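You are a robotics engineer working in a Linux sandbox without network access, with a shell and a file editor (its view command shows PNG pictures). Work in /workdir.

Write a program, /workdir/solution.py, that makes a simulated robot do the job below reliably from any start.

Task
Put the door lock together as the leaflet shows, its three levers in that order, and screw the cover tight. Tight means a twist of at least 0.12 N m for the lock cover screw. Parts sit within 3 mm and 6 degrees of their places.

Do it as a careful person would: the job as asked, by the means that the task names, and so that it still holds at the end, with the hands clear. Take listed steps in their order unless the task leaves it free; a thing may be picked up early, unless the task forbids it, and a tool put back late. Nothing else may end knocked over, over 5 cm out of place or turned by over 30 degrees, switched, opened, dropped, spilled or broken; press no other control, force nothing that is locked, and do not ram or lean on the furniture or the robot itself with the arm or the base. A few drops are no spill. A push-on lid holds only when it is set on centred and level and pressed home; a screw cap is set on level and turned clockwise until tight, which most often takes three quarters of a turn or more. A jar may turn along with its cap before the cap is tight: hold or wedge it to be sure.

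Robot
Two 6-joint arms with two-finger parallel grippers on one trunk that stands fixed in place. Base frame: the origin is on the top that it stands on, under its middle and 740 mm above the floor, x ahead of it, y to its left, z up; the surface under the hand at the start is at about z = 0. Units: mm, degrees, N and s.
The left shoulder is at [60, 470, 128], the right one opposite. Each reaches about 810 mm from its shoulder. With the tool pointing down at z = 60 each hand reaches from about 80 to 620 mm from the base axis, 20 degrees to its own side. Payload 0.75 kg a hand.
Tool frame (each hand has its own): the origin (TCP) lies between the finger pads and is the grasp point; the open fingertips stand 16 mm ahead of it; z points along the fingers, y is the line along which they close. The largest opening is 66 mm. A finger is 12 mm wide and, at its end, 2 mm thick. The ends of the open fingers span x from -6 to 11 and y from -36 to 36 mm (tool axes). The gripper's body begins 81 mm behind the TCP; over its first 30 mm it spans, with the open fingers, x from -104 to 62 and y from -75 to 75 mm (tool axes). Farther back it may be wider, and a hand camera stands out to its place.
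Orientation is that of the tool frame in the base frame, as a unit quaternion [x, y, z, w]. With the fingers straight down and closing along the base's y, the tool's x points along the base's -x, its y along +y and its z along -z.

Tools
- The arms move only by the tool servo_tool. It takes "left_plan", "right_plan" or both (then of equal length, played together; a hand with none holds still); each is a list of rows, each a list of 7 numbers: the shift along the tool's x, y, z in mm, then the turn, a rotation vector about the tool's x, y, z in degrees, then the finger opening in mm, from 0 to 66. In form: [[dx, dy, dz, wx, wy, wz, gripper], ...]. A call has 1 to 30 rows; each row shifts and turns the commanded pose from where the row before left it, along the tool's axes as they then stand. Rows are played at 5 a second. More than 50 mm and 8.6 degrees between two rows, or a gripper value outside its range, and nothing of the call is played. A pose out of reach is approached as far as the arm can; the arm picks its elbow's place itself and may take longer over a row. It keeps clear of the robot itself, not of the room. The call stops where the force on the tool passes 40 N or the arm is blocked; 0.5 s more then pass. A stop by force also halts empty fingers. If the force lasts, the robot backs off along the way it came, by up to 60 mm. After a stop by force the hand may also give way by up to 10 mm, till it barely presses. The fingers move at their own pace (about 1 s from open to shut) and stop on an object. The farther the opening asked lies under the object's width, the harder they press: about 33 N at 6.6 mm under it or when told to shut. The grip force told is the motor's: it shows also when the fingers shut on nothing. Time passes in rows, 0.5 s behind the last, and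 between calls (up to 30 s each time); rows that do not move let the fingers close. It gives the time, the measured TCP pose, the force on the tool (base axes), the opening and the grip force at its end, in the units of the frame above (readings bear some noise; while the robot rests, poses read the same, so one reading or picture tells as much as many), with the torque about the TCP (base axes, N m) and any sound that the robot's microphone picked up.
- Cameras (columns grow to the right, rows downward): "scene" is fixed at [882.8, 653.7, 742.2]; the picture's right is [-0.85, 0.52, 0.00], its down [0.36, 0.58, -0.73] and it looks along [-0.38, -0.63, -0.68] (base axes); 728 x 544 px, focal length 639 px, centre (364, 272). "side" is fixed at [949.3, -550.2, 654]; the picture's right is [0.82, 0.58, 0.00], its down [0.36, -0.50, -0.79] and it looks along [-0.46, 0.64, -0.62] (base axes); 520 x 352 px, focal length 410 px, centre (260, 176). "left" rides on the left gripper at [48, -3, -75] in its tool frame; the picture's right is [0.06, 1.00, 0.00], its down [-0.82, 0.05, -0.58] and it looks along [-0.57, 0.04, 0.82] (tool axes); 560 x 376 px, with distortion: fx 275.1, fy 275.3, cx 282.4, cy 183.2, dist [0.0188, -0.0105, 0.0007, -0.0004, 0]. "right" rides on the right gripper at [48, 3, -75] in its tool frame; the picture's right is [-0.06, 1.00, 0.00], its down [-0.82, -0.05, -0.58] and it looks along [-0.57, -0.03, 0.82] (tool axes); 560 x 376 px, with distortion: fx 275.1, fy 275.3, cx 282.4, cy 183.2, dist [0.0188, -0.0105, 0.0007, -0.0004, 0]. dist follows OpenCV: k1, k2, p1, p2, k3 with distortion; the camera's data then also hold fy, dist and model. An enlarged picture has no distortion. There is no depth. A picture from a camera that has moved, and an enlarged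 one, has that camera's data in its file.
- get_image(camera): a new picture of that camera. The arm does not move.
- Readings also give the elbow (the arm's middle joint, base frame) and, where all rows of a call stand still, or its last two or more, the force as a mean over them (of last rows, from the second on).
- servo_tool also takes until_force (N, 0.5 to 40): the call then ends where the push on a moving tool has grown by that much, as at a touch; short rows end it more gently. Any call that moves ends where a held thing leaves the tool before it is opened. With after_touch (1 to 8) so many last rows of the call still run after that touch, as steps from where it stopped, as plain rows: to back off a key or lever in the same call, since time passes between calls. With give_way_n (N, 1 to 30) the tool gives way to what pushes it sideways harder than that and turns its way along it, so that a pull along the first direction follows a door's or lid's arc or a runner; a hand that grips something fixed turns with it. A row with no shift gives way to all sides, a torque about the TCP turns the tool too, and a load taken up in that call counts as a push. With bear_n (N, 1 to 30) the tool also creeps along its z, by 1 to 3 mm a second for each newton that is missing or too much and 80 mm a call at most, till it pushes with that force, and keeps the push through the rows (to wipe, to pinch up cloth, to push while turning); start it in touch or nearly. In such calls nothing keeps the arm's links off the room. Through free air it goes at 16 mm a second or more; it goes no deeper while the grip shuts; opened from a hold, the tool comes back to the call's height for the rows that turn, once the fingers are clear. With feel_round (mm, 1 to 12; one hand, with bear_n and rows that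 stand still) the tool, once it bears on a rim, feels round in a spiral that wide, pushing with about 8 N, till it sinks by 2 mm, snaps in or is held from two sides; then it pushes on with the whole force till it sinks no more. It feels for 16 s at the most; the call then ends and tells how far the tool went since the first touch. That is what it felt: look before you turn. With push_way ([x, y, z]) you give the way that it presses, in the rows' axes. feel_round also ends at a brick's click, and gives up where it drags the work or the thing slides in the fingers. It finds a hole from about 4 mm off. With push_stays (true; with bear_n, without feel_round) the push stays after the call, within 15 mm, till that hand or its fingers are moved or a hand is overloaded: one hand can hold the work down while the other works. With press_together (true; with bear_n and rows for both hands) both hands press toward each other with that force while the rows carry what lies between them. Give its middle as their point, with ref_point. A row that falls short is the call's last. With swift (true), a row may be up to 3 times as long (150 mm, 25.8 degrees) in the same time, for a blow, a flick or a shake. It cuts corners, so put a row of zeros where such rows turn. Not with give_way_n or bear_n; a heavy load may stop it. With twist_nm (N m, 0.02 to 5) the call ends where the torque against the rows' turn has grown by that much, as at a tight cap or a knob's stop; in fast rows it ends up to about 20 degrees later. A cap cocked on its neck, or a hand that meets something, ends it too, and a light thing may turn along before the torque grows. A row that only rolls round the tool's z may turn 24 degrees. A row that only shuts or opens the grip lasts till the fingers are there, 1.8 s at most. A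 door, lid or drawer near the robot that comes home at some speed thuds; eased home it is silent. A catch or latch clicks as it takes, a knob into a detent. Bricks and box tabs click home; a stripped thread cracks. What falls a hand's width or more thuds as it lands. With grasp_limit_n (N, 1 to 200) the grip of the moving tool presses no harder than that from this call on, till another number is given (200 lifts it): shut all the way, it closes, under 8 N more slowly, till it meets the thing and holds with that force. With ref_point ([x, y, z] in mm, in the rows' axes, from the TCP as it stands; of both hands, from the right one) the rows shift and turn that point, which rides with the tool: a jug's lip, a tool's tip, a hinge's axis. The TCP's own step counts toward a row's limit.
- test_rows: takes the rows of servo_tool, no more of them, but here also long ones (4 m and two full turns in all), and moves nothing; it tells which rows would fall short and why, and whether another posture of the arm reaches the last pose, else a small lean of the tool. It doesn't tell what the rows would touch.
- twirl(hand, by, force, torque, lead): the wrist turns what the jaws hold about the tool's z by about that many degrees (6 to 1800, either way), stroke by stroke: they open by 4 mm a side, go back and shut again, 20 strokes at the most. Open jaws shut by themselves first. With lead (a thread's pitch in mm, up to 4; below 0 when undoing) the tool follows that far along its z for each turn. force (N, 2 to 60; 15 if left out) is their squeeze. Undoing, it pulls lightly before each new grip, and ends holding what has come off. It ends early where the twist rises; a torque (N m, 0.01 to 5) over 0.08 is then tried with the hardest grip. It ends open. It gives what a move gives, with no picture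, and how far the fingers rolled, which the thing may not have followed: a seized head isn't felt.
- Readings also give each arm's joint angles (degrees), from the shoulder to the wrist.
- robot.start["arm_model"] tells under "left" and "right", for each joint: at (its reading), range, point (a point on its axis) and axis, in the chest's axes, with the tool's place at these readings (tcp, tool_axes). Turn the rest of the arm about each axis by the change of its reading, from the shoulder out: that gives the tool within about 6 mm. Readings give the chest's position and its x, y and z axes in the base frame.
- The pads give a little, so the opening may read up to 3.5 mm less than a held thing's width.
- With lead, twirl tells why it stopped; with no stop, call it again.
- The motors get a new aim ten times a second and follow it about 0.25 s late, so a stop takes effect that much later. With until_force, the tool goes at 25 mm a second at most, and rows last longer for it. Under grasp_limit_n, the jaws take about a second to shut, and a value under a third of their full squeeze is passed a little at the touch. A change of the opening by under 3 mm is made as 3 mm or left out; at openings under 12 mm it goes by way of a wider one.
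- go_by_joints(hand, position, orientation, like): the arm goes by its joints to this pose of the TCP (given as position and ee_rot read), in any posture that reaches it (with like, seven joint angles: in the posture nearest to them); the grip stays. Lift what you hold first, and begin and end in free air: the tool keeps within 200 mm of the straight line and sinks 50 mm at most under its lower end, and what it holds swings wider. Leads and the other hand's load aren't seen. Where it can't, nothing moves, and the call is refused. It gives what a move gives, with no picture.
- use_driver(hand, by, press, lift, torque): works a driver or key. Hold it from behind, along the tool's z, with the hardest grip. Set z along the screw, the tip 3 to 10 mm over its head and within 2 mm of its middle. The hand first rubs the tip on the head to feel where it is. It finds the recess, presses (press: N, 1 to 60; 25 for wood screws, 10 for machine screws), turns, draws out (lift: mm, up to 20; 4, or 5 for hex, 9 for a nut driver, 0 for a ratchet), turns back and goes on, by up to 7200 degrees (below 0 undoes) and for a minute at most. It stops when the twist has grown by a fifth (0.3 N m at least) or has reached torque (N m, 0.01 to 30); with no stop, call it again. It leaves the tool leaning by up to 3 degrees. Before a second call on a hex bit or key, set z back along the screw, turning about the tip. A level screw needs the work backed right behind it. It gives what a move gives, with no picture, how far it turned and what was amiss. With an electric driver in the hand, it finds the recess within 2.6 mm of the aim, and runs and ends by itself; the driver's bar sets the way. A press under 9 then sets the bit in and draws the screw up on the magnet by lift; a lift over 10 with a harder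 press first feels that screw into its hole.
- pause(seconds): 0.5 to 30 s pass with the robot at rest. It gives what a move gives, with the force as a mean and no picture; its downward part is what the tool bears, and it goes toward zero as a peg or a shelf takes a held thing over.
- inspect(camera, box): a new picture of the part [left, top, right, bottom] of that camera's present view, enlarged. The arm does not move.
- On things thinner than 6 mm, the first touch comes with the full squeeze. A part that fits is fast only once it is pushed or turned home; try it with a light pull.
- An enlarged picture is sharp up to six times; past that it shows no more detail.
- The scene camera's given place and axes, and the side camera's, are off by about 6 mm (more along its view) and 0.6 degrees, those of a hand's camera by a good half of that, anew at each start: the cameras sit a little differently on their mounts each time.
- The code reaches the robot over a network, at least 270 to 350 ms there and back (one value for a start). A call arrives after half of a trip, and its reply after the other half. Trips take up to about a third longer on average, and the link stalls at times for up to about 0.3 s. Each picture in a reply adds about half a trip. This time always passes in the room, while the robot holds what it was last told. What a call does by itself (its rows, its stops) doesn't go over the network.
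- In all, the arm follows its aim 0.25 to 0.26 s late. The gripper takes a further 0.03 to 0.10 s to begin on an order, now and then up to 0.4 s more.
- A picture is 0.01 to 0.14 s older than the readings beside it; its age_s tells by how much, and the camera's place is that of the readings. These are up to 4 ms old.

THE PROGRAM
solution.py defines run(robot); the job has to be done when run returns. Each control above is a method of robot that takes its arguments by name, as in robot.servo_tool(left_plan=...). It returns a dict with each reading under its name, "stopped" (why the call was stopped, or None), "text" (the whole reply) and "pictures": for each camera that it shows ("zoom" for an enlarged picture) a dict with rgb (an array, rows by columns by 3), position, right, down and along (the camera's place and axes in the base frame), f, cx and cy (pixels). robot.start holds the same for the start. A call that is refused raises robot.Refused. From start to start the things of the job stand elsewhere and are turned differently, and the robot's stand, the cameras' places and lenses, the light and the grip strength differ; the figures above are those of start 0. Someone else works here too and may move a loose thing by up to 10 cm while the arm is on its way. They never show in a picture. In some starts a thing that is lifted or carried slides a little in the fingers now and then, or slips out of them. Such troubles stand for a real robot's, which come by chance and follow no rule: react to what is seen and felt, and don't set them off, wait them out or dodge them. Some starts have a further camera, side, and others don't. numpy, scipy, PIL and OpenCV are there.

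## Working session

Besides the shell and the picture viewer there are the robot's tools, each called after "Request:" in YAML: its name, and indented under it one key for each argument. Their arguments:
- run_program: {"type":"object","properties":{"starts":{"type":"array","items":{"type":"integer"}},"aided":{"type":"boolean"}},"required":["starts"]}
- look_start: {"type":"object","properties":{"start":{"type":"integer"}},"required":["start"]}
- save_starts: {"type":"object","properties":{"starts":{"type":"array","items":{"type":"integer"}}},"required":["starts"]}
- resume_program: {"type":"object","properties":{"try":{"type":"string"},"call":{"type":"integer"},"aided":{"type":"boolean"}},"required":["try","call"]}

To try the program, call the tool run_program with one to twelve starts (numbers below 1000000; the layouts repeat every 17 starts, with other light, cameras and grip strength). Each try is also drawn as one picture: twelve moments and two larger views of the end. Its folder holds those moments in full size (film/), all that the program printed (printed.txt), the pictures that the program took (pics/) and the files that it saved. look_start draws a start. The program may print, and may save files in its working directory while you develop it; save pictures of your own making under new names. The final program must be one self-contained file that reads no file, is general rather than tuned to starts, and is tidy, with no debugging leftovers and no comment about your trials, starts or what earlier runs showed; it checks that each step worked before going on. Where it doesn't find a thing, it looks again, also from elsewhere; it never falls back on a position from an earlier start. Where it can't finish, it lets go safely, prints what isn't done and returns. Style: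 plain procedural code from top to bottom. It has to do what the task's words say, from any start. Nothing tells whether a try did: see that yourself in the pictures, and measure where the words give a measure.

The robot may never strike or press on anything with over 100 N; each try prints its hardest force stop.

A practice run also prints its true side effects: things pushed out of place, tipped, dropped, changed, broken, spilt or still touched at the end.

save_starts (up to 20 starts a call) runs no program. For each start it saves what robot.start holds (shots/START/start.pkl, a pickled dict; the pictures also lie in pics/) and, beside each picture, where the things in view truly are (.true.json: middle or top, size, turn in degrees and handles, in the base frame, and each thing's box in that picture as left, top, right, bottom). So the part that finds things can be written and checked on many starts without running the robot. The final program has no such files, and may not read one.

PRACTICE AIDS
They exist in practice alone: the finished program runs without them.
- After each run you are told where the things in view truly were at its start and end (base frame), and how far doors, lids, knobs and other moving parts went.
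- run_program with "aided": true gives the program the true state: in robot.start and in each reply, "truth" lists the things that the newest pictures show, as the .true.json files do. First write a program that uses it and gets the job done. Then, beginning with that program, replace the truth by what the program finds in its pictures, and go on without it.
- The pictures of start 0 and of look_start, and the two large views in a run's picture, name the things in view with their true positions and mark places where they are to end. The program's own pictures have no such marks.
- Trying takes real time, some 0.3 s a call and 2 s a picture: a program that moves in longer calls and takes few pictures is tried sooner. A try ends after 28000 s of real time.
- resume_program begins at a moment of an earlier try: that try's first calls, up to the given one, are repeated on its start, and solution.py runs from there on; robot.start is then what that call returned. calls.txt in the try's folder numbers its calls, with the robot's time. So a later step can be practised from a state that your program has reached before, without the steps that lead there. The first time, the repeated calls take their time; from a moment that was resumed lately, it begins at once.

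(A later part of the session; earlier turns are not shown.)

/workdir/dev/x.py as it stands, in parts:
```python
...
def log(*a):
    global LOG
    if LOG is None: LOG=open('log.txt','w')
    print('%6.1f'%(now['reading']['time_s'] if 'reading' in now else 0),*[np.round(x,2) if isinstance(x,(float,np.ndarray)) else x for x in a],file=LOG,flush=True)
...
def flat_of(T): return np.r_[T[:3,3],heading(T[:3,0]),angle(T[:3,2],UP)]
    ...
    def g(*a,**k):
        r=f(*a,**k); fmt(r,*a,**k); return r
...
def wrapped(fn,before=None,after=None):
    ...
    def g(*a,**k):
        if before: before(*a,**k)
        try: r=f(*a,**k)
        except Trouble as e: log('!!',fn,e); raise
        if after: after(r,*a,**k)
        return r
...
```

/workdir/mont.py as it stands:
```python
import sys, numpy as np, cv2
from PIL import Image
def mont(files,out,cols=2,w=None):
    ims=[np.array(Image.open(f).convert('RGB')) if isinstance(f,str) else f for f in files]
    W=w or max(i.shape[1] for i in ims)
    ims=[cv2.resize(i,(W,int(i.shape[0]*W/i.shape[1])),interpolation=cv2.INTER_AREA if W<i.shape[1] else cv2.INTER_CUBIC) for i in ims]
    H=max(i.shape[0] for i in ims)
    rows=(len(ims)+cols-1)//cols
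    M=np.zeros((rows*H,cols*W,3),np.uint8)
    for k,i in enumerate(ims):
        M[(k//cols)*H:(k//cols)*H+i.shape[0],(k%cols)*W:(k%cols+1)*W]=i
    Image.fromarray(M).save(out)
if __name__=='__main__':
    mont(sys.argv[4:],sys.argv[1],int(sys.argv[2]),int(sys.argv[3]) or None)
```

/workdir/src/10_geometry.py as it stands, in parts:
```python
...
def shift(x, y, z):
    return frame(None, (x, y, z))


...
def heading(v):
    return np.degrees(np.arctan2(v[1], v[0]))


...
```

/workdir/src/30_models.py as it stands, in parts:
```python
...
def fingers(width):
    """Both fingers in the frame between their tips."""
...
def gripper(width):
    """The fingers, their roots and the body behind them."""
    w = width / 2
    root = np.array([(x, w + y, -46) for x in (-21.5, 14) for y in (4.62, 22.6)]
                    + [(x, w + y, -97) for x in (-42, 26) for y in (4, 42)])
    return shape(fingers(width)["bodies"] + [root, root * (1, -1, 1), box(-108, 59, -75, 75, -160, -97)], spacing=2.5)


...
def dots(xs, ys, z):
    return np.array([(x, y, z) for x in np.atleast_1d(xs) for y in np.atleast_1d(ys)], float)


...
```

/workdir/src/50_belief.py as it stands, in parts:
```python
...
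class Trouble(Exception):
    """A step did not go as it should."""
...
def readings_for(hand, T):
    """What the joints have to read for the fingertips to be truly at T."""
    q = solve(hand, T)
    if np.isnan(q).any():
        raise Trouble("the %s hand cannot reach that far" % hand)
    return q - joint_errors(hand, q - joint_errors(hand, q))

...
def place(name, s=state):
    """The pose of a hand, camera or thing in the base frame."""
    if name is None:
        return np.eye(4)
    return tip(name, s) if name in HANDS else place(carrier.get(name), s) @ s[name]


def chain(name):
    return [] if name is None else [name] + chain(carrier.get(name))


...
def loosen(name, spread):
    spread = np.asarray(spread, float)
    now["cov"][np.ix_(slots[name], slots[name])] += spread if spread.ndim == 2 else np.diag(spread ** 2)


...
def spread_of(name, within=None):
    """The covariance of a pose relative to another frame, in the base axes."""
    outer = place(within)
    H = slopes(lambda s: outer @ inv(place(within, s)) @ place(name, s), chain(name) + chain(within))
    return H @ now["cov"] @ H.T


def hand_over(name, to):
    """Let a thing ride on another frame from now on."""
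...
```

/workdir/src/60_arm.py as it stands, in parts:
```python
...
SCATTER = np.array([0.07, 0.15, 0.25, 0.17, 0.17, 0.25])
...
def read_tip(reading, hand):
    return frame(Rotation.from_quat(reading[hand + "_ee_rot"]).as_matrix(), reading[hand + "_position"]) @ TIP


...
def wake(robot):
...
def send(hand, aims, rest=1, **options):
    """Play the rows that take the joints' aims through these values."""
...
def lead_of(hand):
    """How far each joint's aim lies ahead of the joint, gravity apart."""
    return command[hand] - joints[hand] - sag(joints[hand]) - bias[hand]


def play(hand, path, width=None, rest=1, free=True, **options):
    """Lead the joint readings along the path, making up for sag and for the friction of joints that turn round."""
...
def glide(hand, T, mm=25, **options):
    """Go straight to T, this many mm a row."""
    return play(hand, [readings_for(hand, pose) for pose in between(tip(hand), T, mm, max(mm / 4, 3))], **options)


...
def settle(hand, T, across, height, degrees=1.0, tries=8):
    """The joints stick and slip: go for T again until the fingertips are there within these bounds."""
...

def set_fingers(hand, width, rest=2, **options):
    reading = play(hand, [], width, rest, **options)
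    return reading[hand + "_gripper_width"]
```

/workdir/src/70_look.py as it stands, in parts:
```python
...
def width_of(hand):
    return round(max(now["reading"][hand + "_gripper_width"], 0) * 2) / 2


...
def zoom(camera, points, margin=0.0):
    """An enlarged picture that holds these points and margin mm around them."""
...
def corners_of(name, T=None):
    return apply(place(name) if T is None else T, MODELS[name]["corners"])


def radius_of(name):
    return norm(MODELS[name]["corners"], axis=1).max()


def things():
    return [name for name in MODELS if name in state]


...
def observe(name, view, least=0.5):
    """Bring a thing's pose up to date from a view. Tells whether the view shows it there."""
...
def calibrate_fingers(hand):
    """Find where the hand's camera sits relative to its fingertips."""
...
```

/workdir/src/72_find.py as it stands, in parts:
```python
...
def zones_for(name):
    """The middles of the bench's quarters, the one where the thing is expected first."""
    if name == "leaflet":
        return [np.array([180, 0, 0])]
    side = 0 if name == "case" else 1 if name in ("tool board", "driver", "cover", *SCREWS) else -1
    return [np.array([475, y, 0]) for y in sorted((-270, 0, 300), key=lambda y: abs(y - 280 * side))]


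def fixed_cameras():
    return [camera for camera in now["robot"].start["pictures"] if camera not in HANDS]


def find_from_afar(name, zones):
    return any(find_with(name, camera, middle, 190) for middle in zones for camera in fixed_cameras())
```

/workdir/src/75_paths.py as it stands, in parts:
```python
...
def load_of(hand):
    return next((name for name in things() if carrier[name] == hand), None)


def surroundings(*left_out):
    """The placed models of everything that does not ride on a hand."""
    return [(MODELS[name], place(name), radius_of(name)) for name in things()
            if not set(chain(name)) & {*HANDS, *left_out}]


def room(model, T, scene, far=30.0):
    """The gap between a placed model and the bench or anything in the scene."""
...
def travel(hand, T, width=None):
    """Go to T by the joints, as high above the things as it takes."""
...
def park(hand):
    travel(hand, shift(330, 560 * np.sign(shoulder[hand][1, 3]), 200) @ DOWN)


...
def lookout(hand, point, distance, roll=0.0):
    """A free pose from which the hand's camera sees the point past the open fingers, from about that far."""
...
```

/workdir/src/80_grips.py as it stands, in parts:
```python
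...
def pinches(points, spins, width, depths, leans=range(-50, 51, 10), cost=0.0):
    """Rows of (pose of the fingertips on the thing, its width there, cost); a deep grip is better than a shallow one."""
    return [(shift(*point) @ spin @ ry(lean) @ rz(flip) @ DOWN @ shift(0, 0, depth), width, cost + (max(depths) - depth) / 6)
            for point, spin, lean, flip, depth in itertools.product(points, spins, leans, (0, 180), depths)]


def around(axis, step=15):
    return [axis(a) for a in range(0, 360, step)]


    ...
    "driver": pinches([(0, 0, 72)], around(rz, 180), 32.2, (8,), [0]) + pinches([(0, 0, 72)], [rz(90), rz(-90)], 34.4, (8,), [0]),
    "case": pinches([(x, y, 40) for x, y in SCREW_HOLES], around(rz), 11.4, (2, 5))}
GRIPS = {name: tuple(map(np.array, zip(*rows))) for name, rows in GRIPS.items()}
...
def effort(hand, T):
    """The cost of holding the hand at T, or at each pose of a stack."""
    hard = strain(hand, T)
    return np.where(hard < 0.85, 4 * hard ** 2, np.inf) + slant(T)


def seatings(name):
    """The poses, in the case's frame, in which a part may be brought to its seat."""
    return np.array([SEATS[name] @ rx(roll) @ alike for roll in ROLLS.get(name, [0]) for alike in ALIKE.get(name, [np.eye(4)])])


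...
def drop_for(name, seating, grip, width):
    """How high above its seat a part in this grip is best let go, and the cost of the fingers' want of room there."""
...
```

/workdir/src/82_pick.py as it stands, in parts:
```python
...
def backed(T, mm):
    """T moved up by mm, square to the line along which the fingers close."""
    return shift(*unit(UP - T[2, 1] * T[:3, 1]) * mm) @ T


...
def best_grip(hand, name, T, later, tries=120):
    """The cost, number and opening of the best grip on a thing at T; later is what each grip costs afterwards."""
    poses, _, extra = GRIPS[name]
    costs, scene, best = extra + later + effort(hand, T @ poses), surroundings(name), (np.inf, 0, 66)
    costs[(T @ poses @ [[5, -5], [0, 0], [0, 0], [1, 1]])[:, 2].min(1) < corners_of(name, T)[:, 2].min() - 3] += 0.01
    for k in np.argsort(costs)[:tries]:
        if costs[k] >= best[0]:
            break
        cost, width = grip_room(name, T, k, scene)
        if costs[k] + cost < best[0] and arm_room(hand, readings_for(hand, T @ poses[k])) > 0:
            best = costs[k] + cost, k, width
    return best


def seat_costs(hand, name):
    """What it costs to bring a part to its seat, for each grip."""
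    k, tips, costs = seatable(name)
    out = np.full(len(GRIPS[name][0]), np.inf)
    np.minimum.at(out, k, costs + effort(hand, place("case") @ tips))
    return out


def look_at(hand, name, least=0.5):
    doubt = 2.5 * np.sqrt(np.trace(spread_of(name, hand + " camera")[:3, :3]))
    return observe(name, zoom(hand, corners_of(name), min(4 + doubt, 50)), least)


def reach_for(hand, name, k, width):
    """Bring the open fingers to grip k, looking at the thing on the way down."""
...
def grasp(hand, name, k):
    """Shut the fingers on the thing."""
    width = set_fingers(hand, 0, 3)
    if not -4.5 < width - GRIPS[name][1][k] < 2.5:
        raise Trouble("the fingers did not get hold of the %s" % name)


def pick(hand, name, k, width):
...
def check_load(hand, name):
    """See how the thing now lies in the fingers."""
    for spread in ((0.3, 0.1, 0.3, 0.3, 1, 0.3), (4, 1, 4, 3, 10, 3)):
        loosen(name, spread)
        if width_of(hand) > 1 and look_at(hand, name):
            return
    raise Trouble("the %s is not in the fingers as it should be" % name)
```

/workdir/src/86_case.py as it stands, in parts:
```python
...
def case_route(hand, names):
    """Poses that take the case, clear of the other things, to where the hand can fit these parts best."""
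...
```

```bash
cd /workdir; grep -v -e search -e FOUND runs/012_start0/log.txt | awk '$1>60' | cut -c1-170 | head -120
```

```text
  73.4   saw case right step [-10.96  -4.1    3.47   2.49   2.33  -1.94] surprise 9 support 0.76
  73.4   observe #1 case True 
  76.6   saw parts board right step [ 7.54  3.45 -3.29 -0.22  0.12 -0.03] surprise 5 support 0.55
  76.6   observe #2 parts board True 
  76.6 ==== latch
  76.6 best_grip latch (np.float64(0.5561359678719908), np.int64(974), 23) lean 8 [6.  0.  2.1]
  76.6 best_grip latch (np.float64(1.592312493587667), np.int64(1286), 23) lean 26 [ 5.14 -0.    2.25]
  81.2   saw latch right step [-3.34 -4.41  5.9  -4.06  1.01  2.28] surprise 43 support 0.86
  81.2   observe #3 latch True 
  83.7   settle True calls 0 [-0.5  -0.15 -0.3   0.6  -0.15 -0.08]
  83.7   saw latch right step [-0.95  0.21 -1.22 -1.96  0.9  -0.18] surprise 13 support 0.84
  83.7   observe #4 latch True 
  85.8   settle True calls 0 [ 0.43  0.79 -0.57 -0.09 -0.17 -0.16]
  87.4   grasp right [ 322.43 -236.23   12.58] F [-0.1  0.7  4.1] M [0.09 0.15 0.08] w 7.1 32.9 None
  89.0   saw latch right step [-1.06 -0.64 -0.34 -1.04  0.93 -0.44] surprise 2 support 0.84
  89.0   observe #5 latch True 
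  89.0 in hand [ 1.01 -0.27 -0.26  1.31  0.06 -0.3 ]
 101.3   settle False calls 8 [-1.84 -1.5  -2.52 -0.27  0.47 -0.49]
 101.3   saw latch right step [ 0.45 -0.51 -0.02 -0.87 -0.83 -0.29] surprise 8 support 0.71
 101.3   observe #6 latch True 
 104.9   saw latch right step [ 0.5   0.87  1.7  -0.67 -2.59  0.88] surprise 4 support 0.87
 104.9   observe #7 latch True 
 104.9 ==== follower
 104.9 best_grip follower (np.float64(0.0007148050165452833), np.int64(101), 31) lean 1 [-0. -0.  8.]
 104.9 best_grip follower (np.float64(0.6145838971321929), np.int64(677), 31) lean 29 [-1.73  1.    8.54]
 110.4   saw follower right step [  0.66 -11.18  -0.91  -1.23   0.58   1.01] surprise 16 support 0.82
 110.4   observe #8 follower True 
 112.3   settle True calls 0 [ 1.31  0.19 -2.35  0.13 -0.03 -0.15]
 112.3   saw follower right step [ 0.68 -0.01 -0.38  0.16 -0.21 -0.05] surprise 2 support 0.84
 112.3   observe #9 follower True 
 115.7   settle True calls 1 [ 0.84  0.75 -0.06  0.03 -0.13 -0.24]
 117.1   grasp right [ 409.86 -320.94   13.87] F [2.3 1.4 3.1] M [ 0.   -0.02  0.05] w 14.6 32.8 None
 118.7   saw follower right step [ 0.65 -0.69  0.16  0.57  0.21 -1.23] surprise 1 support 0.69
 118.7   observe #10 follower True 
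 118.7 in hand [ 0.18 -0.02 -1.44 -1.02 -0.15  0.94]
 124.9   settle True calls 3 [-0.97  0.2  -0.45  0.03  0.02  0.15]
 124.9   saw follower right step [ 0.06 -0.    0.14 -0.18 -0.34 -0.29] surprise 1 support 0.71
 124.9   observe #11 follower True 
 128.5   saw follower right step [-0.26  0.05 -4.26 -0.88  1.28 -2.09] surprise 12 support 0.79
 128.5   observe #12 follower True 
 128.5 ==== spring
 128.5 best_grip spring (np.float64(0.0060727372463379), np.int64(813), 25) lean 2 [0.  0.  2.2]
 134.8   saw spring right step [-1.69 -4.97 -5.34 -0.4   1.45  0.7 ] surprise 3 support 0.60
 134.8   observe #13 spring True 
 136.9   settle True calls 0 [ 0.92 -0.35 -0.53  0.25  0.02  0.  ]
 136.9   saw spring right step [ 0.2  -0.57  0.2  -1.43 -2.7   0.33] surprise 4 support 0.54
 136.9   observe #14 spring True 
 139.1   settle True calls 0 [ 0.01  0.98 -0.5   0.22 -0.26 -0.17]
 140.5   grasp right [ 389.18 -165.61   10.76] F [ 0.8 -0.2  3.3] M [-0.03  0.07  0.07] w 8.7 33.0 None
 142.2   saw spring right step [ 0.05 -0.11  0.02 -0.7  -0.99  0.23] surprise 0 support 0.60
 142.2   observe #15 spring True 
 142.2 in hand [ 1.07 -0.28  0.12 -0.03  0.04 -0.15]
 144.5   settle True calls 0 [-0.88 -0.24 -0.13 -0.   -0.12 -0.19]
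 144.5   saw spring right step [-0.04 -0.16 -0.33 -0.64 -2.51  0.18] surprise 1 support 0.53
 144.5   observe #16 spring True 
 148.2   saw spring right step [-0.38 -0.18 -4.85 -0.35  2.05 -0.09] surprise 13 support 0.55
 148.2   observe #17 spring True 
 148.2 ==== dead bolt
 148.2 best_grip dead bolt (np.float64(0.027396442184697056), np.int64(21), 37) lean 1 [-36.    0.    7.5]
 155.0   saw dead bolt right step [ 0.79 -1.6   2.97 -0.56  0.27  0.41] surprise 8 support 0.86
 155.0   observe #18 dead bolt True 
 158.2   settle True calls 1 [-0.21 -0.62 -0.65 -0.32  0.45 -0.16]
 158.2   saw dead bolt right step [ 0.12 -0.54  0.4  -0.36  0.77 -0.05] surprise 2 support 0.85
 158.2   observe #19 dead bolt True 
 161.6   settle True calls 1 [-0.55  0.63  0.37 -0.26 -0.24  0.35]
 163.0   grasp right [ 437.01 -255.55   23.57] F [-3.1 -2.6 -0.4] M [ 0.06 -0.06  0.05] w 21.1 33.0 None
 164.7   saw dead bolt right step [-0.01 -0.3   0.17 -0.08  1.1   0.  ] surprise 0 support 0.87
 164.7   observe #20 dead bolt True 
 164.7 in hand [-0.48  0.35 -0.19 -0.47  0.24 -0.38]
 167.1   settle True calls 0 [-0.22  0.39 -0.63  0.31 -0.06 -0.26]
 167.1   saw dead bolt right step [-0.02 -0.05 -0.02 -0.14  0.15 -0.01] surprise 0 support 0.88
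 167.1   observe #21 dead bolt True 
 170.7   saw dead bolt right step [-0.17 -0.02  0.31 -0.28  0.77 -0.1 ] surprise 0 support 0.85
 170.7   observe #22 dead bolt True 
 170.7 ==== brass lever
 170.7 best_grip brass lever (np.float64(0.12543219377154258), np.int64(542), 35) lean 3 [-2.  0. -1.]
 173.2   saw brass lever right step [ 0.17 -3.8  -3.    0.16  0.8   0.18] surprise 3 support 0.93
 173.2   observe #23 brass lever True 
 175.3   settle True calls 0 [ 0.19 -0.77 -0.33 -0.11  0.46 -0.09]
 175.3   saw brass lever right step [ 0.21 -0.11 -0.45  0.35  1.47  0.13] surprise 2 support 0.89
 175.3   observe #24 brass lever True 
 180.0   settle True calls 2 [-0.96  0.61 -0.08  0.04  0.21 -0.09]
 181.4   grasp right [ 536.1  -275.34   14.5 ] F [ 1.3  0.5 -0.7] M [ 0.03 -0.07  0.02] w 18.9 32.6 None
 183.0   saw brass lever right step [ 0.61 -0.22 -0.19  0.87  1.15  0.24] surprise 1 support 0.79
 183.0   observe #25 brass lever True 
 183.0 in hand [-0.64 -0.09  0.5  -0.69 -1.07 -0.12]
 185.3   settle True calls 0 [-0.05  0.32 -0.05  0.07 -0.32  0.03]
 185.3   saw brass lever right step [-0.07 -0.04  0.28 -0.54  1.59 -0.08] surprise 2 support 0.86
 185.3   observe #26 brass lever True 
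 189.1   saw brass lever right step [-0.05  0.12 -3.31  0.6   0.11 -0.03] surprise 7 support 0.91
 189.1   observe #27 brass lever True 
 189.1 ==== blued lever
 189.1 best_grip blued lever (np.float64(0.16060128027057238), np.int64(542), 35) lean 3 [-2.  0. -1.]
 189.1 best_grip blued lever (np.float64(0.6693365609043993), np.int64(563), 35) lean 29 [-3.25  0.   -0.67]
 195.8   saw blued lever right step [-1.02 -3.93 -3.   -0.29  2.14  0.52] surprise 3 support 0.90
 195.8   observe #28 blued lever True 
 198.0   settle True calls 0 [ 1.49 -0.2  -0.45  0.02  0.11  0.01]
 198.0   saw blued lever right step [ 0.    0.29  0.05 -0.26  1.44  0.07] surprise 2 support 0.78
 198.0   observe #29 blued lever True 
 207.6   settle True calls 6 [ 0.64  1.2   0.9   0.37 -0.28  0.13]
 209.0   grasp right [ 491.69 -275.97   14.67] F [-4.9 -3.7  0. ] M [ 0.01 -0.04 -0.06] w 18.9 32.8 None
 210.6   saw blued lever right step [-0.34 -0.47  0.22 -0.31  2.34  0.39] surprise 1 support 0.78
 210.6   observe #30 blued lever True 
 210.6 in hand [ 0.16 -0.21 -0.17  1.4  -0.05 -1.16]
 213.1   settle True calls 0 [ 0.05  0.33  0.04 -0.04 -0.09 -0.17]
 213.1   saw blued lever right step [0.   0.25 0.26 0.05 0.67 0.28] surprise 3 support 0.74
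 213.1   observe #31 blued lever True 
 216.7   saw blued lever right step [ 0.12  0.17 -3.16 -0.27  2.14 -0.11] surprise 8 support 0.90
 216.7   observe #32 blued lever True 
 216.7 ==== copper lever
 216.7 best_grip copper lever (np.float64(0.2007764736999613), np.int64(110), 35) lean 3 [-10.   0.  -1.]
 223.3   saw copper lever right step [-0.17 -4.62 -2.59  0.25  1.    0.23] surprise 2 support 0.90
 223.3   observe #33 copper lever True 
 225.4   settle True calls 0 [ 0.83 -0.26 -1.   -0.05  0.03 -0.39]
 225.4   saw copper lever right step [0.46 0.18 0.02 0.43 1.78 0.06] surprise 3 support 0.88
 225.4   observe #34 copper lever True 
 238.7   settle True calls 9 [-0.37  0.78 -0.62  0.25 -0.12 -0.09]
 240.2   grasp right [ 581.44 -284.02   14.13] F [-4.5 -2.5  0.7] M [ 0.   -0.03  0.03] w 18.6 32.9 None
 241.8   saw copper lever right step [ 0.44 -0.15 -0.32  0.54  1.29  0.67] surprise 1 support 0.84
 241.8   observe #35 copper lever True 
```

```bash
cd /workdir/runs/012_start0; python /workdir/mont.py /workdir/m1.png 4 420 v001.jpg v004.jpg v005.jpg v009.jpg v010.jpg v014.jpg v015.jpg v019.jpg v020.jpg v023.jpg v025.jpg v030.jpg; grep -e settle -e '!!' -e False ../012_start2/log.txt | cut -c1-100
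```

```text
  18.7 FOUND dead bolt False
  99.3   settle True calls 0 [ 1.28  0.03 -0.62  0.06 -0.57  0.02]
 102.7   settle True calls 1 [ 0.25 -0.27 -0.35  0.   -0.42 -0.03]
 107.8   settle True calls 0 [-0.09  0.32  0.35 -0.02 -0.17 -0.2 ]
 119.7   settle True calls 0 [ 1.02  2.16  0.42  0.25 -0.12 -0.15]
 126.5   settle True calls 4 [ 0.71 -0.1   0.44  0.2  -0.14 -0.27]
 134.1   settle True calls 2 [ 0.03  0.27 -0.27  0.16  0.12 -0.1 ]
 148.0   settle True calls 0 [ 0.35  0.78 -2.1   0.04 -0.28  0.14]
 152.6   settle True calls 2 [-0.03  0.35  0.08 -0.06  0.2  -0.08]
 159.0   settle True calls 1 [-0.57 -0.1  -0.63  0.21  0.13  0.07]
 167.1   settle True calls 0 [-0.73  0.61 -1.41 -0.06 -0.17  0.06]
 171.6   settle True calls 2 [ 0.67 -0.23 -0.16 -0.09 -0.16 -0.04]
 186.7   settle False calls 8 [-1.04 -0.56 -1.56 -0.15  0.16  0.12]
 201.4   settle True calls 0 [ 0.03 -0.83 -1.    0.17 -0.03  0.09]
 210.8   settle True calls 6 [-0.22  0.71 -0.37  0.26  0.02 -0.16]
 222.0   settle True calls 5 [-0.75 -0.82 -1.15  0.1   0.33 -0.1 ]
```

View /workdir/m1.png

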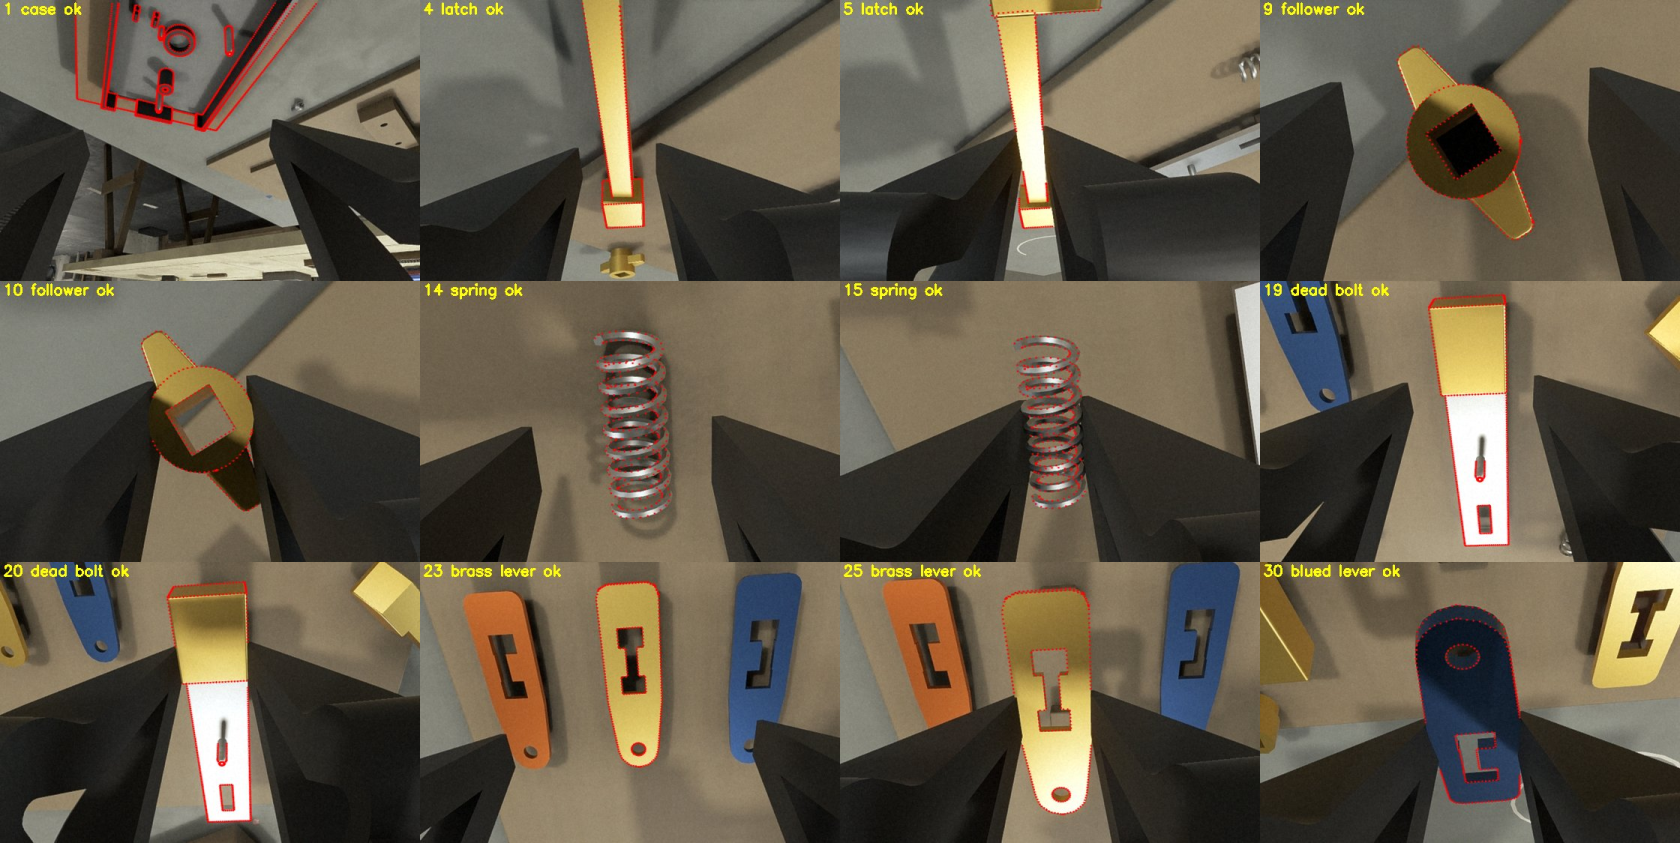

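```bash
cd /workdir; python - <<'E'
p='src/75_paths.py'; s=open(p).read()
s=s.replace('''    return [(MODELS[name], place(name), radius_of(name)) for name in things()
            if not set(chain(name)) & {*HANDS, *left_out}]''','''    return [(MODELS[name], place(name), radius_of(name)) for name in things()
            if name not in left_out and carrier[name] not in HANDS]''')
open(p,'w').write(s)
p='src/82_pick.py'; s=open(p).read()
s=s.replace('''    costs[(T @ poses @ [[5, -5], [0, 0], [0, 0], [1, 1]])[:, 2].min(1) < corners_of(name, T)[:, 2].min() - 3] += 0.01
''','')
open(p,'w').write(s)
p='src/60_arm.py'; s=open(p).read()
s=s.replace('''def set_fingers(''','''def relax(hand):
    """Stop pressing: aim each joint at where it is."""
    send(hand, [joints[hand] + sag(joints[hand]) + bias[hand]])


def set_fingers(''')
open(p,'w').write(s)
E
cat >> src/86_case.py <<'E'


def slide_case(step, pivot):
    """Take it that the case went along with this step of a point on it."""
    state["case"] = shift(*pivot[:2] + step[:2], 0) @ rz(step[5]) @ shift(*-pivot[:2], 0) @ state["case"]
    loosen("case", np.array([0.1, 0.1, 0, 0, 0, 0.1]) * (norm(step) + 2))


def drag_case(hand, route):
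    """Take the case by a post, or by the cover's boss, and lead it along as much of the route as one grip allows."""
    handle, T = "cover" if carrier.get("cover") == "case" else "case", place("case")
    grips = inv(T) @ place(handle) @ GRIPS[handle][0]
    step = gap(T, route[min(5, len(route) - 1)])
    spin, arms = 65 * np.radians(step[5]), grips[:, :3, 3] @ T[:3, :3].T
    twist = np.abs(65 * spin - np.cross(arms, step[:3])[:, 2]) / np.hypot(norm(step[:2]), spin)
    later = np.mean([np.minimum(effort(hand, pose @ grips), 6) for pose in route[:14]], axis=0)
    cost, k, width = best_grip(hand, handle, place(handle), 2 * later + twist / 20)
    if cost == np.inf:
        raise Trouble("the %s hand cannot get at the case" % hand)
    reach_for(hand, handle, k, width)
    grasp(hand, handle, k)
    unloaded, stuck = bias[hand], 0
    try:
        while route and stuck < 4:
            T, start = place("case"), tip(hand)
            left = np.array([norm(gap(T, pose) * (1, 1, 0, 0, 0, 1.5)) for pose in route])
            route = route[left.argmin():]
            stuck = 0 if left.argmin() else stuck + 1
            if len(route) == 1 and left.min() < 6:
                break
            goal = route[min(2, len(route) - 1)] @ inv(T) @ start
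            goal = rz(gap(start, goal)[5] + heading(start[:2, 1]) - heading(T[:2, :2] @ grips[k][:2, 1])) @ T @ grips[k] * (1, 1, 1, 0) \
                + np.outer(goal[:, 3], (0, 0, 0, 1))
            if effort(hand, goal) == np.inf or room(gripper(width_of(hand)), goal, surroundings(*SEATS, "case")) < 3:
                break
            doubt[hand] = 3 * SCATTER ** 2
            reading = glide(hand, goal, 8)
            slide_case(gap(start, tip(hand)), start[:3, 3])
            if reading["stopped"] or not look_at(hand, "case", 0.4):
                break
    finally:
        bias[hand] = unloaded
        let_go(hand, width)
        loosen("case", (1.5, 1.5, 0, 0, 0, 1.5))
    look_at(hand, "case")


def bring_case(hand, names):
    """Move the case until the hand can fit these parts with ease."""
    for _ in range(7):
        route = case_route(hand, names)
        if not route:
            return
        drag_case(hand, route)
E
cat >> src/82_pick.py <<'E'


def let_go(hand, width, onto=None):
    """Open the fingers without a jerk and draw them up."""
    relax(hand)
    load = load_of(hand)
    if load:
        hand_over(load, onto)
        loosen(load, (0.8, 0.8, 1.5, 2, 2, 2))
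    set_fingers(hand, width, 3)
    start = tip(hand)
    play(hand, [readings_for(hand, backed(start, mm)) for mm in (4, 8, 13, 20, 30, 42)], free=False)
E
cat > src/84_seat.py <<'E'
# ---------------------------------------------------------------- bringing a part to its seat

# The height above its seat at which a part first meets the case.
ENTRIES = {"latch": 15.6, "follower": 4.6, "spring": 12.3, "dead bolt": 22, **dict(zip(LEVERS, (19, 16, 13))), "cover": 6.2,
           **dict.fromkeys(SCREWS, 3.4)}


def seat_plan(hand, name):
    """The cost, pose and drop of the best way to seat a part as it lies in the fingers."""
    grip, options = inv(state[name]), seatings(name)
    costs, choices = effort(hand, place("case") @ options @ grip), []
    for i in np.argsort(costs)[:4]:
        cost, drop = drop_for(name, options[i], grip, width_of(hand) + 1)
        choices.append((costs[i] + cost, options[i], drop))
    return min(choices, key=lambda item: item[0])


def look_at_seat(hand, name):
    """See the held part and the case under it in the same light."""
    check_load(hand, name)
    seat = corners_of(name, place("case") @ SEATS[name])
    return observe("case", zoom(hand, np.vstack([seat, corners_of("case")[8:16]]), 10))


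def sink(hand, goal, drop):
    """Lower the part in short steps, bearing lightly and steering where it catches; the height that is left."""
    push, caught = np.zeros(3), 0
    while caught < 7:
        left = tip(hand)[2, 3] - goal(drop)[2, 3]
        if left < 0.7:
            break
        play(hand, [readings_for(hand, shift(*push) @ goal(drop + max(left - 3.5, -0.3)))], free=False)
        miss = gap(tip(hand), goal(drop))
        now["sink"] = miss, push
        if left + miss[2] > 0.8:
            push, caught = push / 2, 0
        else:
            push, caught = (push + np.r_[0.7 * miss[:2], -1.2]).clip(-4, 4), caught + 1
    return tip(hand)[2, 3] - goal(drop)[2, 3]


def insert(hand, name):
    cost, seating, drop = seat_plan(hand, name)

    def goal(height):
        return place("case") @ shift(0, 0, height) @ seating @ inv(state[name])
    travel(hand, goal(ENTRIES[name] + 16))
    look_at_seat(hand, name)
    for attempt in range(4):
        glide(hand, goal(ENTRIES[name] + 5), 6)
        look_at_seat(hand, name)
        settle(hand, goal(ENTRIES[name] + 2.5), 0.7, 1.5, 0.6, 10)
        if sink(hand, goal, drop) < 1.2:
            break
        look_at_seat(hand, name)
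    look_at_seat(hand, name)
    let_go(hand, width_of(hand) + 5, "case")
    set_fingers(hand, 66, 4)
    look_at(hand, "case")
    look_at(hand, name)
E
cat >> dev/x.py <<'E'
def seat_err(name):
    return min((gap(SEATS[name]@a,inv(place('case'))@place(name)) for a in ALIKE.get(name,[np.eye(4)])),key=lambda g:norm(g[3:]))
def _play(r,hand,path,*a,**k):
    if now.get('insink'): log('     sink',now['insink'],seat_err(now['insink']),'F',np.array(r[hand+'_contact_force']),'lead',_l.lead_of(hand))
wrapped('play',after=_play)
wrapped('sink',before=lambda hand,*a: now.__setitem__('insink',load_of(hand)),after=lambda r,*a: (now.pop('insink'),log('  sink left %.1f'%r)))
wrapped('slide_case',after=lambda r,step,pivot: log('   drag step',step,'case',flat_of(place('case'))[[0,1,3]],'F',np.array(now['reading'][now['hand']+'_contact_force'])))
wrapped('drag_case',before=lambda hand,route: (now.__setitem__('hand',hand),log('DRAG',hand,flat_of(place('case'))[[0,1,3]],'->',flat_of(route[-1])[[0,1,3]],len(route),np.array(now['plan']))),after=lambda r,*a: log('dragged',flat_of(place('case'))[[0,1,3]]))
wrapped('seat_plan',after=lambda r,hand,name: log('seat_plan',name,'cost %.2f drop %.1f'%(r[0],r[2])))
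wrapped('look_at_seat',after=lambda r,hand,name: log('  at seat',name,r,seat_err(name)))
wrapped('insert',after=lambda r,hand,name: log('INSERTED',name,seat_err(name)))
E
cat > solution.py <<'E'
import sys; sys.path.insert(0,'/workdir/dev')
from x import *
def run(robot):
    robot=rec.Rec(robot); wake(robot)
    for h in HANDS: park(h); calibrate_fingers(h)
    for name in ['leaflet','case','parts board','tool board','driver','cover',*LEVERS[::-1],'dead bolt','latch','follower','spring']:
        log('FOUND',name,find_from_afar(name,zones_for(name)[:1]))
    h='right'
    for n in ('case','parts board'):
        travel(h,lookout(h,place(n)[:3,3]+(0,0,20),230)); look_at(h,n,.5)
    try:
        bring_case(h,list(SEATS)[:7])
        for name in list(SEATS)[:7]:
            if name not in state: continue
            log('====',name)
            c,k,w=best_grip(h,name,place(name),seat_costs(h,name))
            if c==np.inf: continue
            pick(h,name,k,w)
            insert(h,name)
    except Trouble as e:
        log('TROUBLE',e); let_go(h,40)
    park(h)
E
```

```text
(no output)
```

Request:
run_program:
  starts: [0,6]
  aided: true

```text
start 0: the program ran to its end; ended at 137 s after 108 calls; force stops 0; side effects: none; picture: runs/013_start0/film.png
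truly, at the start (base frame, mm): rim lock case middle [482.0, 22.0, 25.0], turned -151.0 degrees; latch bolt middle [326.0, -237.0, 14.0], turned 140.0 degrees; latch spring middle [382.0, -165.0, 14.0], turned 77.0 degrees; spindle follower middle [405.0, -319.0, 17.0], turned -101.0 degrees; dead bolt middle [430.0, -220.0, 25.0], turned 90.0 degrees; brass lock lever middle [530.0, -272.0, 19.0], turned 90.0 degrees; blued lock lever middle [485.0, -272.0, 19.0], turned 90.0 degrees; copper lock lever middle [575.0, -272.0, 19.0], turned 90.0 degrees; lock cover middle [500.0, 390.0, 19.0], turned -101.0 degrees; lock cover screw middle [483.0, 269.0, 13.0], turned 119.0 degrees; lock cover screw middle [458.0, 172.0, 4.0], turned 117.0 degrees; lock leaflet middle [179.0, 97.0, 133.0], turned 91.0 degrees; short screwdriver middle [380.0, 346.0, 57.0], turned -78.0 degrees; lock cover board middle [461.0, 299.0, 23.0], turned 97.0 degrees; lock parts board middle [470.0, -220.0, 9.0], turned 90.0 degrees
truly, at the end (base frame, mm): rim lock case middle [462.0, 10.0, 25.0], turned -145.0 degrees; latch bolt middle [326.0, -237.0, 14.0], turned 140.0 degrees; latch spring middle [382.0, -165.0, 14.0], turned 77.0 degrees; spindle follower middle [405.0, -319.0, 17.0], turned -101.0 degrees; dead bolt middle [430.0, -220.0, 25.0], turned 90.0 degrees; brass lock lever middle [530.0, -272.0, 19.0], turned 90.0 degrees; blued lock lever middle [485.0, -272.0, 19.0], turned 90.0 degrees; copper lock lever middle [575.0, -272.0, 19.0], turned 90.0 degrees; lock cover middle [500.0, 390.0, 19.0], turned -101.0 degrees; lock cover screw middle [483.0, 269.0, 13.0], turned 119.0 degrees; lock cover screw middle [458.0, 172.0, 4.0], turned 117.0 degrees; short screwdriver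 middle [380.0, 346.0, 57.0], turned -78.0 degrees; laser level middle [230.0, 870.0, 95.0], turned -90.0 degrees; lock cover board middle [461.0, 299.0, 23.0], turned 97.0 degrees; lock parts board middle [470.0, -220.0, 9.0], turned 90.0 degrees

start 6: the program ran to its end; ended at 135 s after 106 calls; force stops 0; side effects: none; picture: runs/013_start6/film.png
truly, at the start (base frame, mm): rim lock case middle [508.0, 24.0, 25.0], turned -168.0 degrees; latch bolt middle [329.0, -244.0, 16.0], turned -160.0 degrees; latch spring middle [539.0, -228.0, 14.0], turned 97.0 degrees; spindle follower middle [528.0, -152.0, 17.0], turned -92.0 degrees; dead bolt middle [401.0, -149.0, 17.0], turned 129.0 degrees; brass lock lever middle [522.0, -293.0, 19.0], turned 73.0 degrees; blued lock lever middle [479.0, -280.0, 19.0], turned 73.0 degrees; copper lock lever middle [565.0, -306.0, 19.0], turned 73.0 degrees; lock cover middle [537.0, 288.0, 24.0], turned 92.0 degrees; lock cover screw middle [595.0, 173.0, 4.0], turned -160.0 degrees; lock cover screw middle [464.0, 365.0, 13.0], turned 82.0 degrees; lock leaflet middle [192.0, 141.0, 133.0], turned 93.0 degrees; short screwdriver middle [401.0, 341.0, 57.0], turned -83.0 degrees; lock cover board middle [477.0, 287.0, 23.0], turned 92.0 degrees
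truly, at the end (base frame, mm): rim lock case middle [486.0, 6.0, 25.0], turned -166.0 degrees; latch bolt middle [329.0, -244.0, 16.0], turned -160.0 degrees; latch spring middle [539.0, -228.0, 14.0], turned 97.0 degrees; spindle follower middle [528.0, -152.0, 17.0], turned -92.0 degrees; dead bolt middle [401.0, -149.0, 17.0], turned 129.0 degrees; brass lock lever middle [522.0, -293.0, 19.0], turned 73.0 degrees; blued lock lever middle [479.0, -280.0, 19.0], turned 73.0 degrees; copper lock lever middle [565.0, -306.0, 19.0], turned 73.0 degrees; lock cover middle [537.0, 288.0, 24.0], turned 92.0 degrees; lock cover screw middle [595.0, 173.0, 4.0], turned -160.0 degrees; lock cover screw middle [464.0, 365.0, 13.0], turned 82.0 degrees; short screwdriver middle [401.0, 341.0, 57.0], turned -83.0 degrees; laser level middle [230.0, 870.0, 95.0], turned -90.0 degrees; lock cover board middle [477.0, 287.0, 23.0], turned 92.0 degrees; lock parts board middle [479.0, -226.0, 9.0], turned 73.0 degrees
```

```bash
cd /workdir; cat > dev/lg.sh <<'E'
#!/bin/bash
# lg.sh run from-pattern [n] : compact log
sed -n "/$2/,\$p" /workdir/runs/$1/log.txt | grep -v -e search -e 'observe #.* True' | sed -e 's/np.float64//g; s/np.int64//g; s/  */ /g; s/\[ /[/g; s/\(\.[0-9][0-9]\)[0-9]*/\1/g' | cut -c1-${4:-150} | head -${3:-60}
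E
chmod +x dev/lg.sh; dev/lg.sh 013_start0 DRAG 30; dev/lg.sh 013_start6 DRAG 30; cd runs; python ../mont.py ../m1.png 4 400 013_start0/v00[3-8].jpg 013_start6/v00[5-6].jpg
```

```text
 77.5 DRAG right [485.8 23.02 -150.3 ] -> [385.8 -36.98 -174.3 ] 10 [7.57 21.03]
 77.5 best_grip case ((1.27), (1597), 26) lean 20 [52.29 -12. 35.3 ]
 91.8 saw case right step [-1.48 -1.45 -0.75 0.04 0.14 -0.19] surprise 3 support 0.75
 94.1 settle True calls 0 [-0.16 1.16 -1.38 -0.03 -0.22 0.1 ]
 94.1 saw case right step [0.1 1.56 0.5 0.22 -0.06 0.15] surprise 7 support 0.73
 109.1 settle True calls 10 [-0.35 -0.35 -0.64 -0.18 0.05 -0.08]
 110.5 grasp right [433.85 5.93 35.88] F [-2.4 -4.2 3.9] M [0.1 0.06 -0.03] w 11.5 33.0 None
 112.5 drag step [-20.84 -17.06 -0.5 -0.17 -0.28 -13.25] case [465.74 -8.24 -163.5 ] F [6.7 7. -3.3]
 112.5 observe #5 case False share 0.19 len 2596
 118.0 observe #6 case False share 0.17 len 3444
 118.0 dragged [465.74 -8.24 -163.5 ]
 118.0 DRAG right [465.74 -8.24 -163.5 ] -> [385.74 -32.24 -175.5 ] 8 [7.35 13.95]
 118.0 best_grip case ((0.76), (1081), 26) lean 10 [53.13 -12. 35.08]
 124.8 observe #7 case False share 0.25 len 2755
 124.8 !! drag_case the case is not where it was
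 124.8 TROUBLE the case is not where it was
 79.1 DRAG right [500.84 23.81 -168.07] -> [360.84 11.81 95.93] 17 [8.17 36.42]
 79.1 best_grip case ((5.61), (171), 26) lean 40 [-34.27 -0.27 36.17]
 93.6 saw case right step [0.8 1.97 4.52 -0.29 0.06 0.25] surprise 6 support 0.76
 95.9 settle True calls 0 [0.31 -0.75 -0.73 0.08 -0.05 -0.21]
 95.9 saw case right step [0.43 -0.26 0.95 -0.3 0.15 0.05] surprise 4 support 0.72
 110.8 settle True calls 10 [0.06 0.57 0.42 -0.1 -0.34 0.63]
 112.3 grasp right [537.84 34.29 36.11] F [-5.2 -6.4 0.3] M [0.02 -0.17 -0.07] w 11.3 29.7 None
 114.9 drag step [-24.93 -19.53 -0.77 -0.1 -0.54 -18.83] case [479.02 18.83 173.17] F [8.9 8. -3.1]
 114.9 observe #5 case False share 0.23 len 2667
 120.4 observe #6 case False share 0.36 len 1809
 120.4 dragged [479.02 18.83 173.17]
 120.4 DRAG right [479.02 18.83 173.17] -> [369.02 18.83 89.17] 14 [8.47 53.41]
 120.4 best_grip case ((3.96), (211), 26) lean 30 [-33.25 -0.17 35.67]
 123.2 observe #7 case False share 0.18 len 2309
 123.2 !! drag_case the case is not where it was
 123.2 TROUBLE the case is not where it was
```

View /workdir/m1.png

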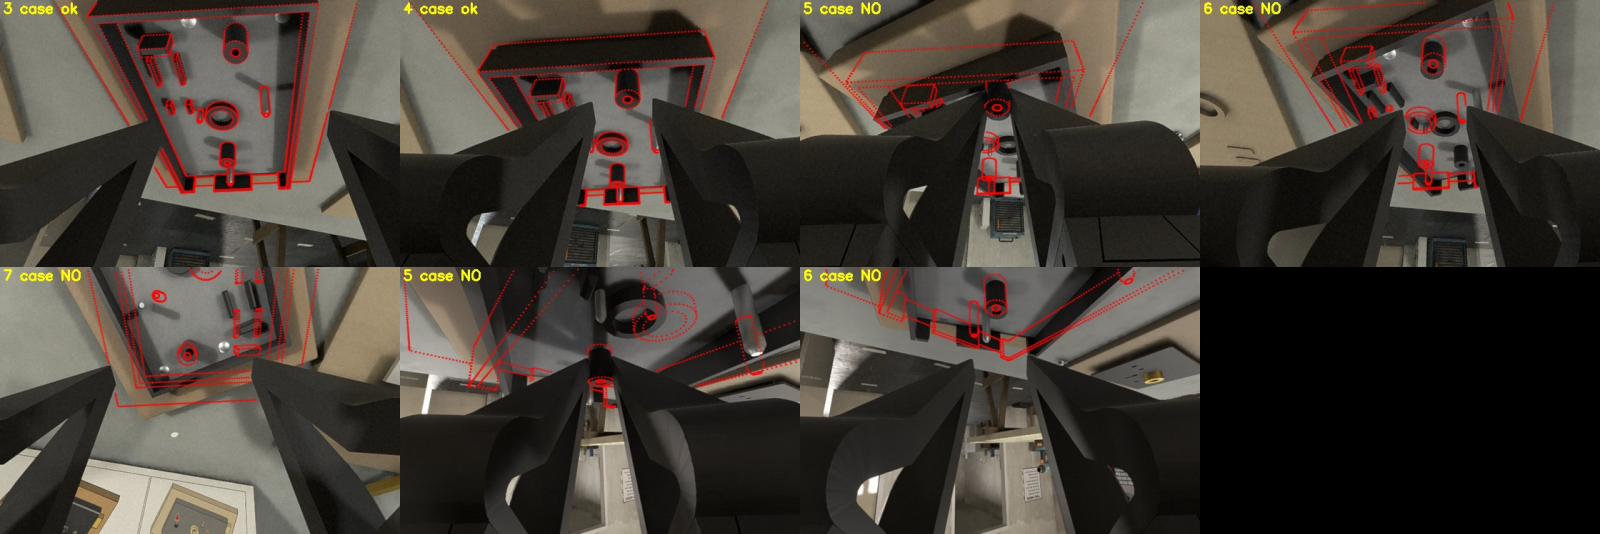

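```bash
cd /workdir/dev; python - <<'E'
from load import *
for d in ('013_start0','013_start6'):
    L=rec.load('/workdir/runs/'+d)
    for n,k,r,t in L:
        if n=='servo_tool' and 108<r['time_s']<119:
            h='right'; T=read_tip(r,h)
            print(r['time_s'],len(k[h+'_plan']),T[:3,3],'yaw %.1f'%heading(T[:3,1]),r[h+'_contact_force'],r[h+'_wrist_torque'],r[h+'_gripper_width'],r[h+'_grasp_force'])
E
```

```text
109.1 2 [430.14   5.3   39.27] yaw 117.5 [-2.4, -3.2, -0.2] [0.07, 0.0, -0.04] 26.0 0.1
110.5 1 [430.48   5.58  39.27] yaw 117.5 [-2.4, -4.2, 3.9] [0.1, 0.06, -0.03] 11.5 33.0
112.5 6 [409.14 -12.31  37.14] yaw 104.1 [6.7, 7.0, -3.3] [0.11, -0.06, -0.11] 10.8 32.8
114.5 2 [408.64 -12.71  36.94] yaw 104.1 [-0.7, -2.7, -1.2] [0.03, -0.15, -0.09] 10.8 33.0
115.8 1 [408.14 -11.91  38.84] yaw 104.2 [-2.3, -3.2, -0.7] [0.05, -0.02, -0.01] 25.7 0.1
118.0 7 [408.85 -11.08  79.73] yaw 104.1 [0.7, 0.0, -2.6] [0.05, -0.04, -0.03] 25.7 0.0
108.3 2 [539.01  32.41  30.37] yaw 149.1 [-0.5, -1.0, 0.4] [0.02, -0.04, 0.01] 26.1 0.1
109.6 2 [538.87  32.86  30.78] yaw 149.2 [-5.5, -5.4, 0.1] [-0.03, -0.06, 0.0] 26.1 0.0
110.8 2 [538.85  33.06  31.47] yaw 148.5 [-5.4, -5.2, -0.3] [0.01, -0.02, -0.04] 26.1 0.1
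112.3 1 [538.79  33.3   31.77] yaw 148.6 [-5.2, -6.4, 0.3] [0.02, -0.17, -0.07] 11.3 29.7
114.9 8 [514.6   15.07  33.34] yaw 129.8 [8.9, 8.0, -3.1] [0.02, 0.0, -0.04] 10.5 29.2
116.8 2 [514.22  14.74  33.44] yaw 129.8 [0.0, 0.1, 1.5] [-0.13, 0.11, -0.04] 10.5 29.4
118.0 1 [513.25  15.05  33.11] yaw 129.7 [-3.2, -1.8, -0.4] [-0.01, -0.08, 0.02] 25.7 0.1
```

```bash
cd /workdir; python - <<'E'
p='src/80_grips.py'; s=open(p).read()
s=s.replace('''    "case": pinches([(x, y, 40) for x, y in SCREW_HOLES], around(rz), 11.4, (2, 5))}''','''    "case": pinches(dots((-58, -30, 0, 30, 58), (-45.5, 45.5), 40), [rz(0)], 3, (4, 7), range(-40, 41, 10))
    + pinches(dots(71.5, (-30, 0, 30), 40), [rz(90)], 3, (4, 7), range(-40, 41, 10))}''')
open(p,'w').write(s)
p='src/86_case.py'; s=open(p).read()
s=s.replace('''    loosen("case", np.array([0.1, 0.1, 0, 0, 0, 0.1]) * (norm(step) + 2))''','''    slip = np.r_[np.radians(np.cross(UP, state["case"][:3, 3] - pivot)), UP] * (2 + 0.3 * abs(step[5]) + 0.1 * norm(step[:3]))
    loosen("case", np.outer(slip, slip) + np.diag([2.0, 2.0, 0, 0, 0, 0]))''')
s=s.replace('''or not look_at(hand, "case", 0.4):''','''or not any(look_at(camera, "case", 0.45) for camera in fixed_cameras() + [hand]):''')
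open(p,'w').write(s)
p='src/82_pick.py'; s=open(p).read()
s=s.replace('''def look_at(hand, name, least=0.5):
    doubt = 2.5 * np.sqrt(np.trace(spread_of(name, hand + " camera")[:3, :3]))
    return observe(name, zoom(hand, corners_of(name), min(4 + doubt, 50)), least)''','''def look_at(camera, name, least=0.5):
    margin = 4 + 2.5 * np.sqrt(np.trace(spread_of(name, camera + " camera")[:3, :3]))
    return observe(name, zoom(camera, corners_of(name), min(margin, 50)), least)''')
open(p,'w').write(s)
p='dev/x.py'; s=open(p).read()
s=s.replace("""'F',np.array(now['reading'][now['hand']+'_contact_force'])))""","""'F',np.array(now['reading'][now['hand']+'_contact_force']),now['reading'][now['hand']+'_wrist_torque'],now['reading'][now['hand']+'_gripper_width']))""")
open(p,'w').write(s)
E
```

```text
(no output)
```

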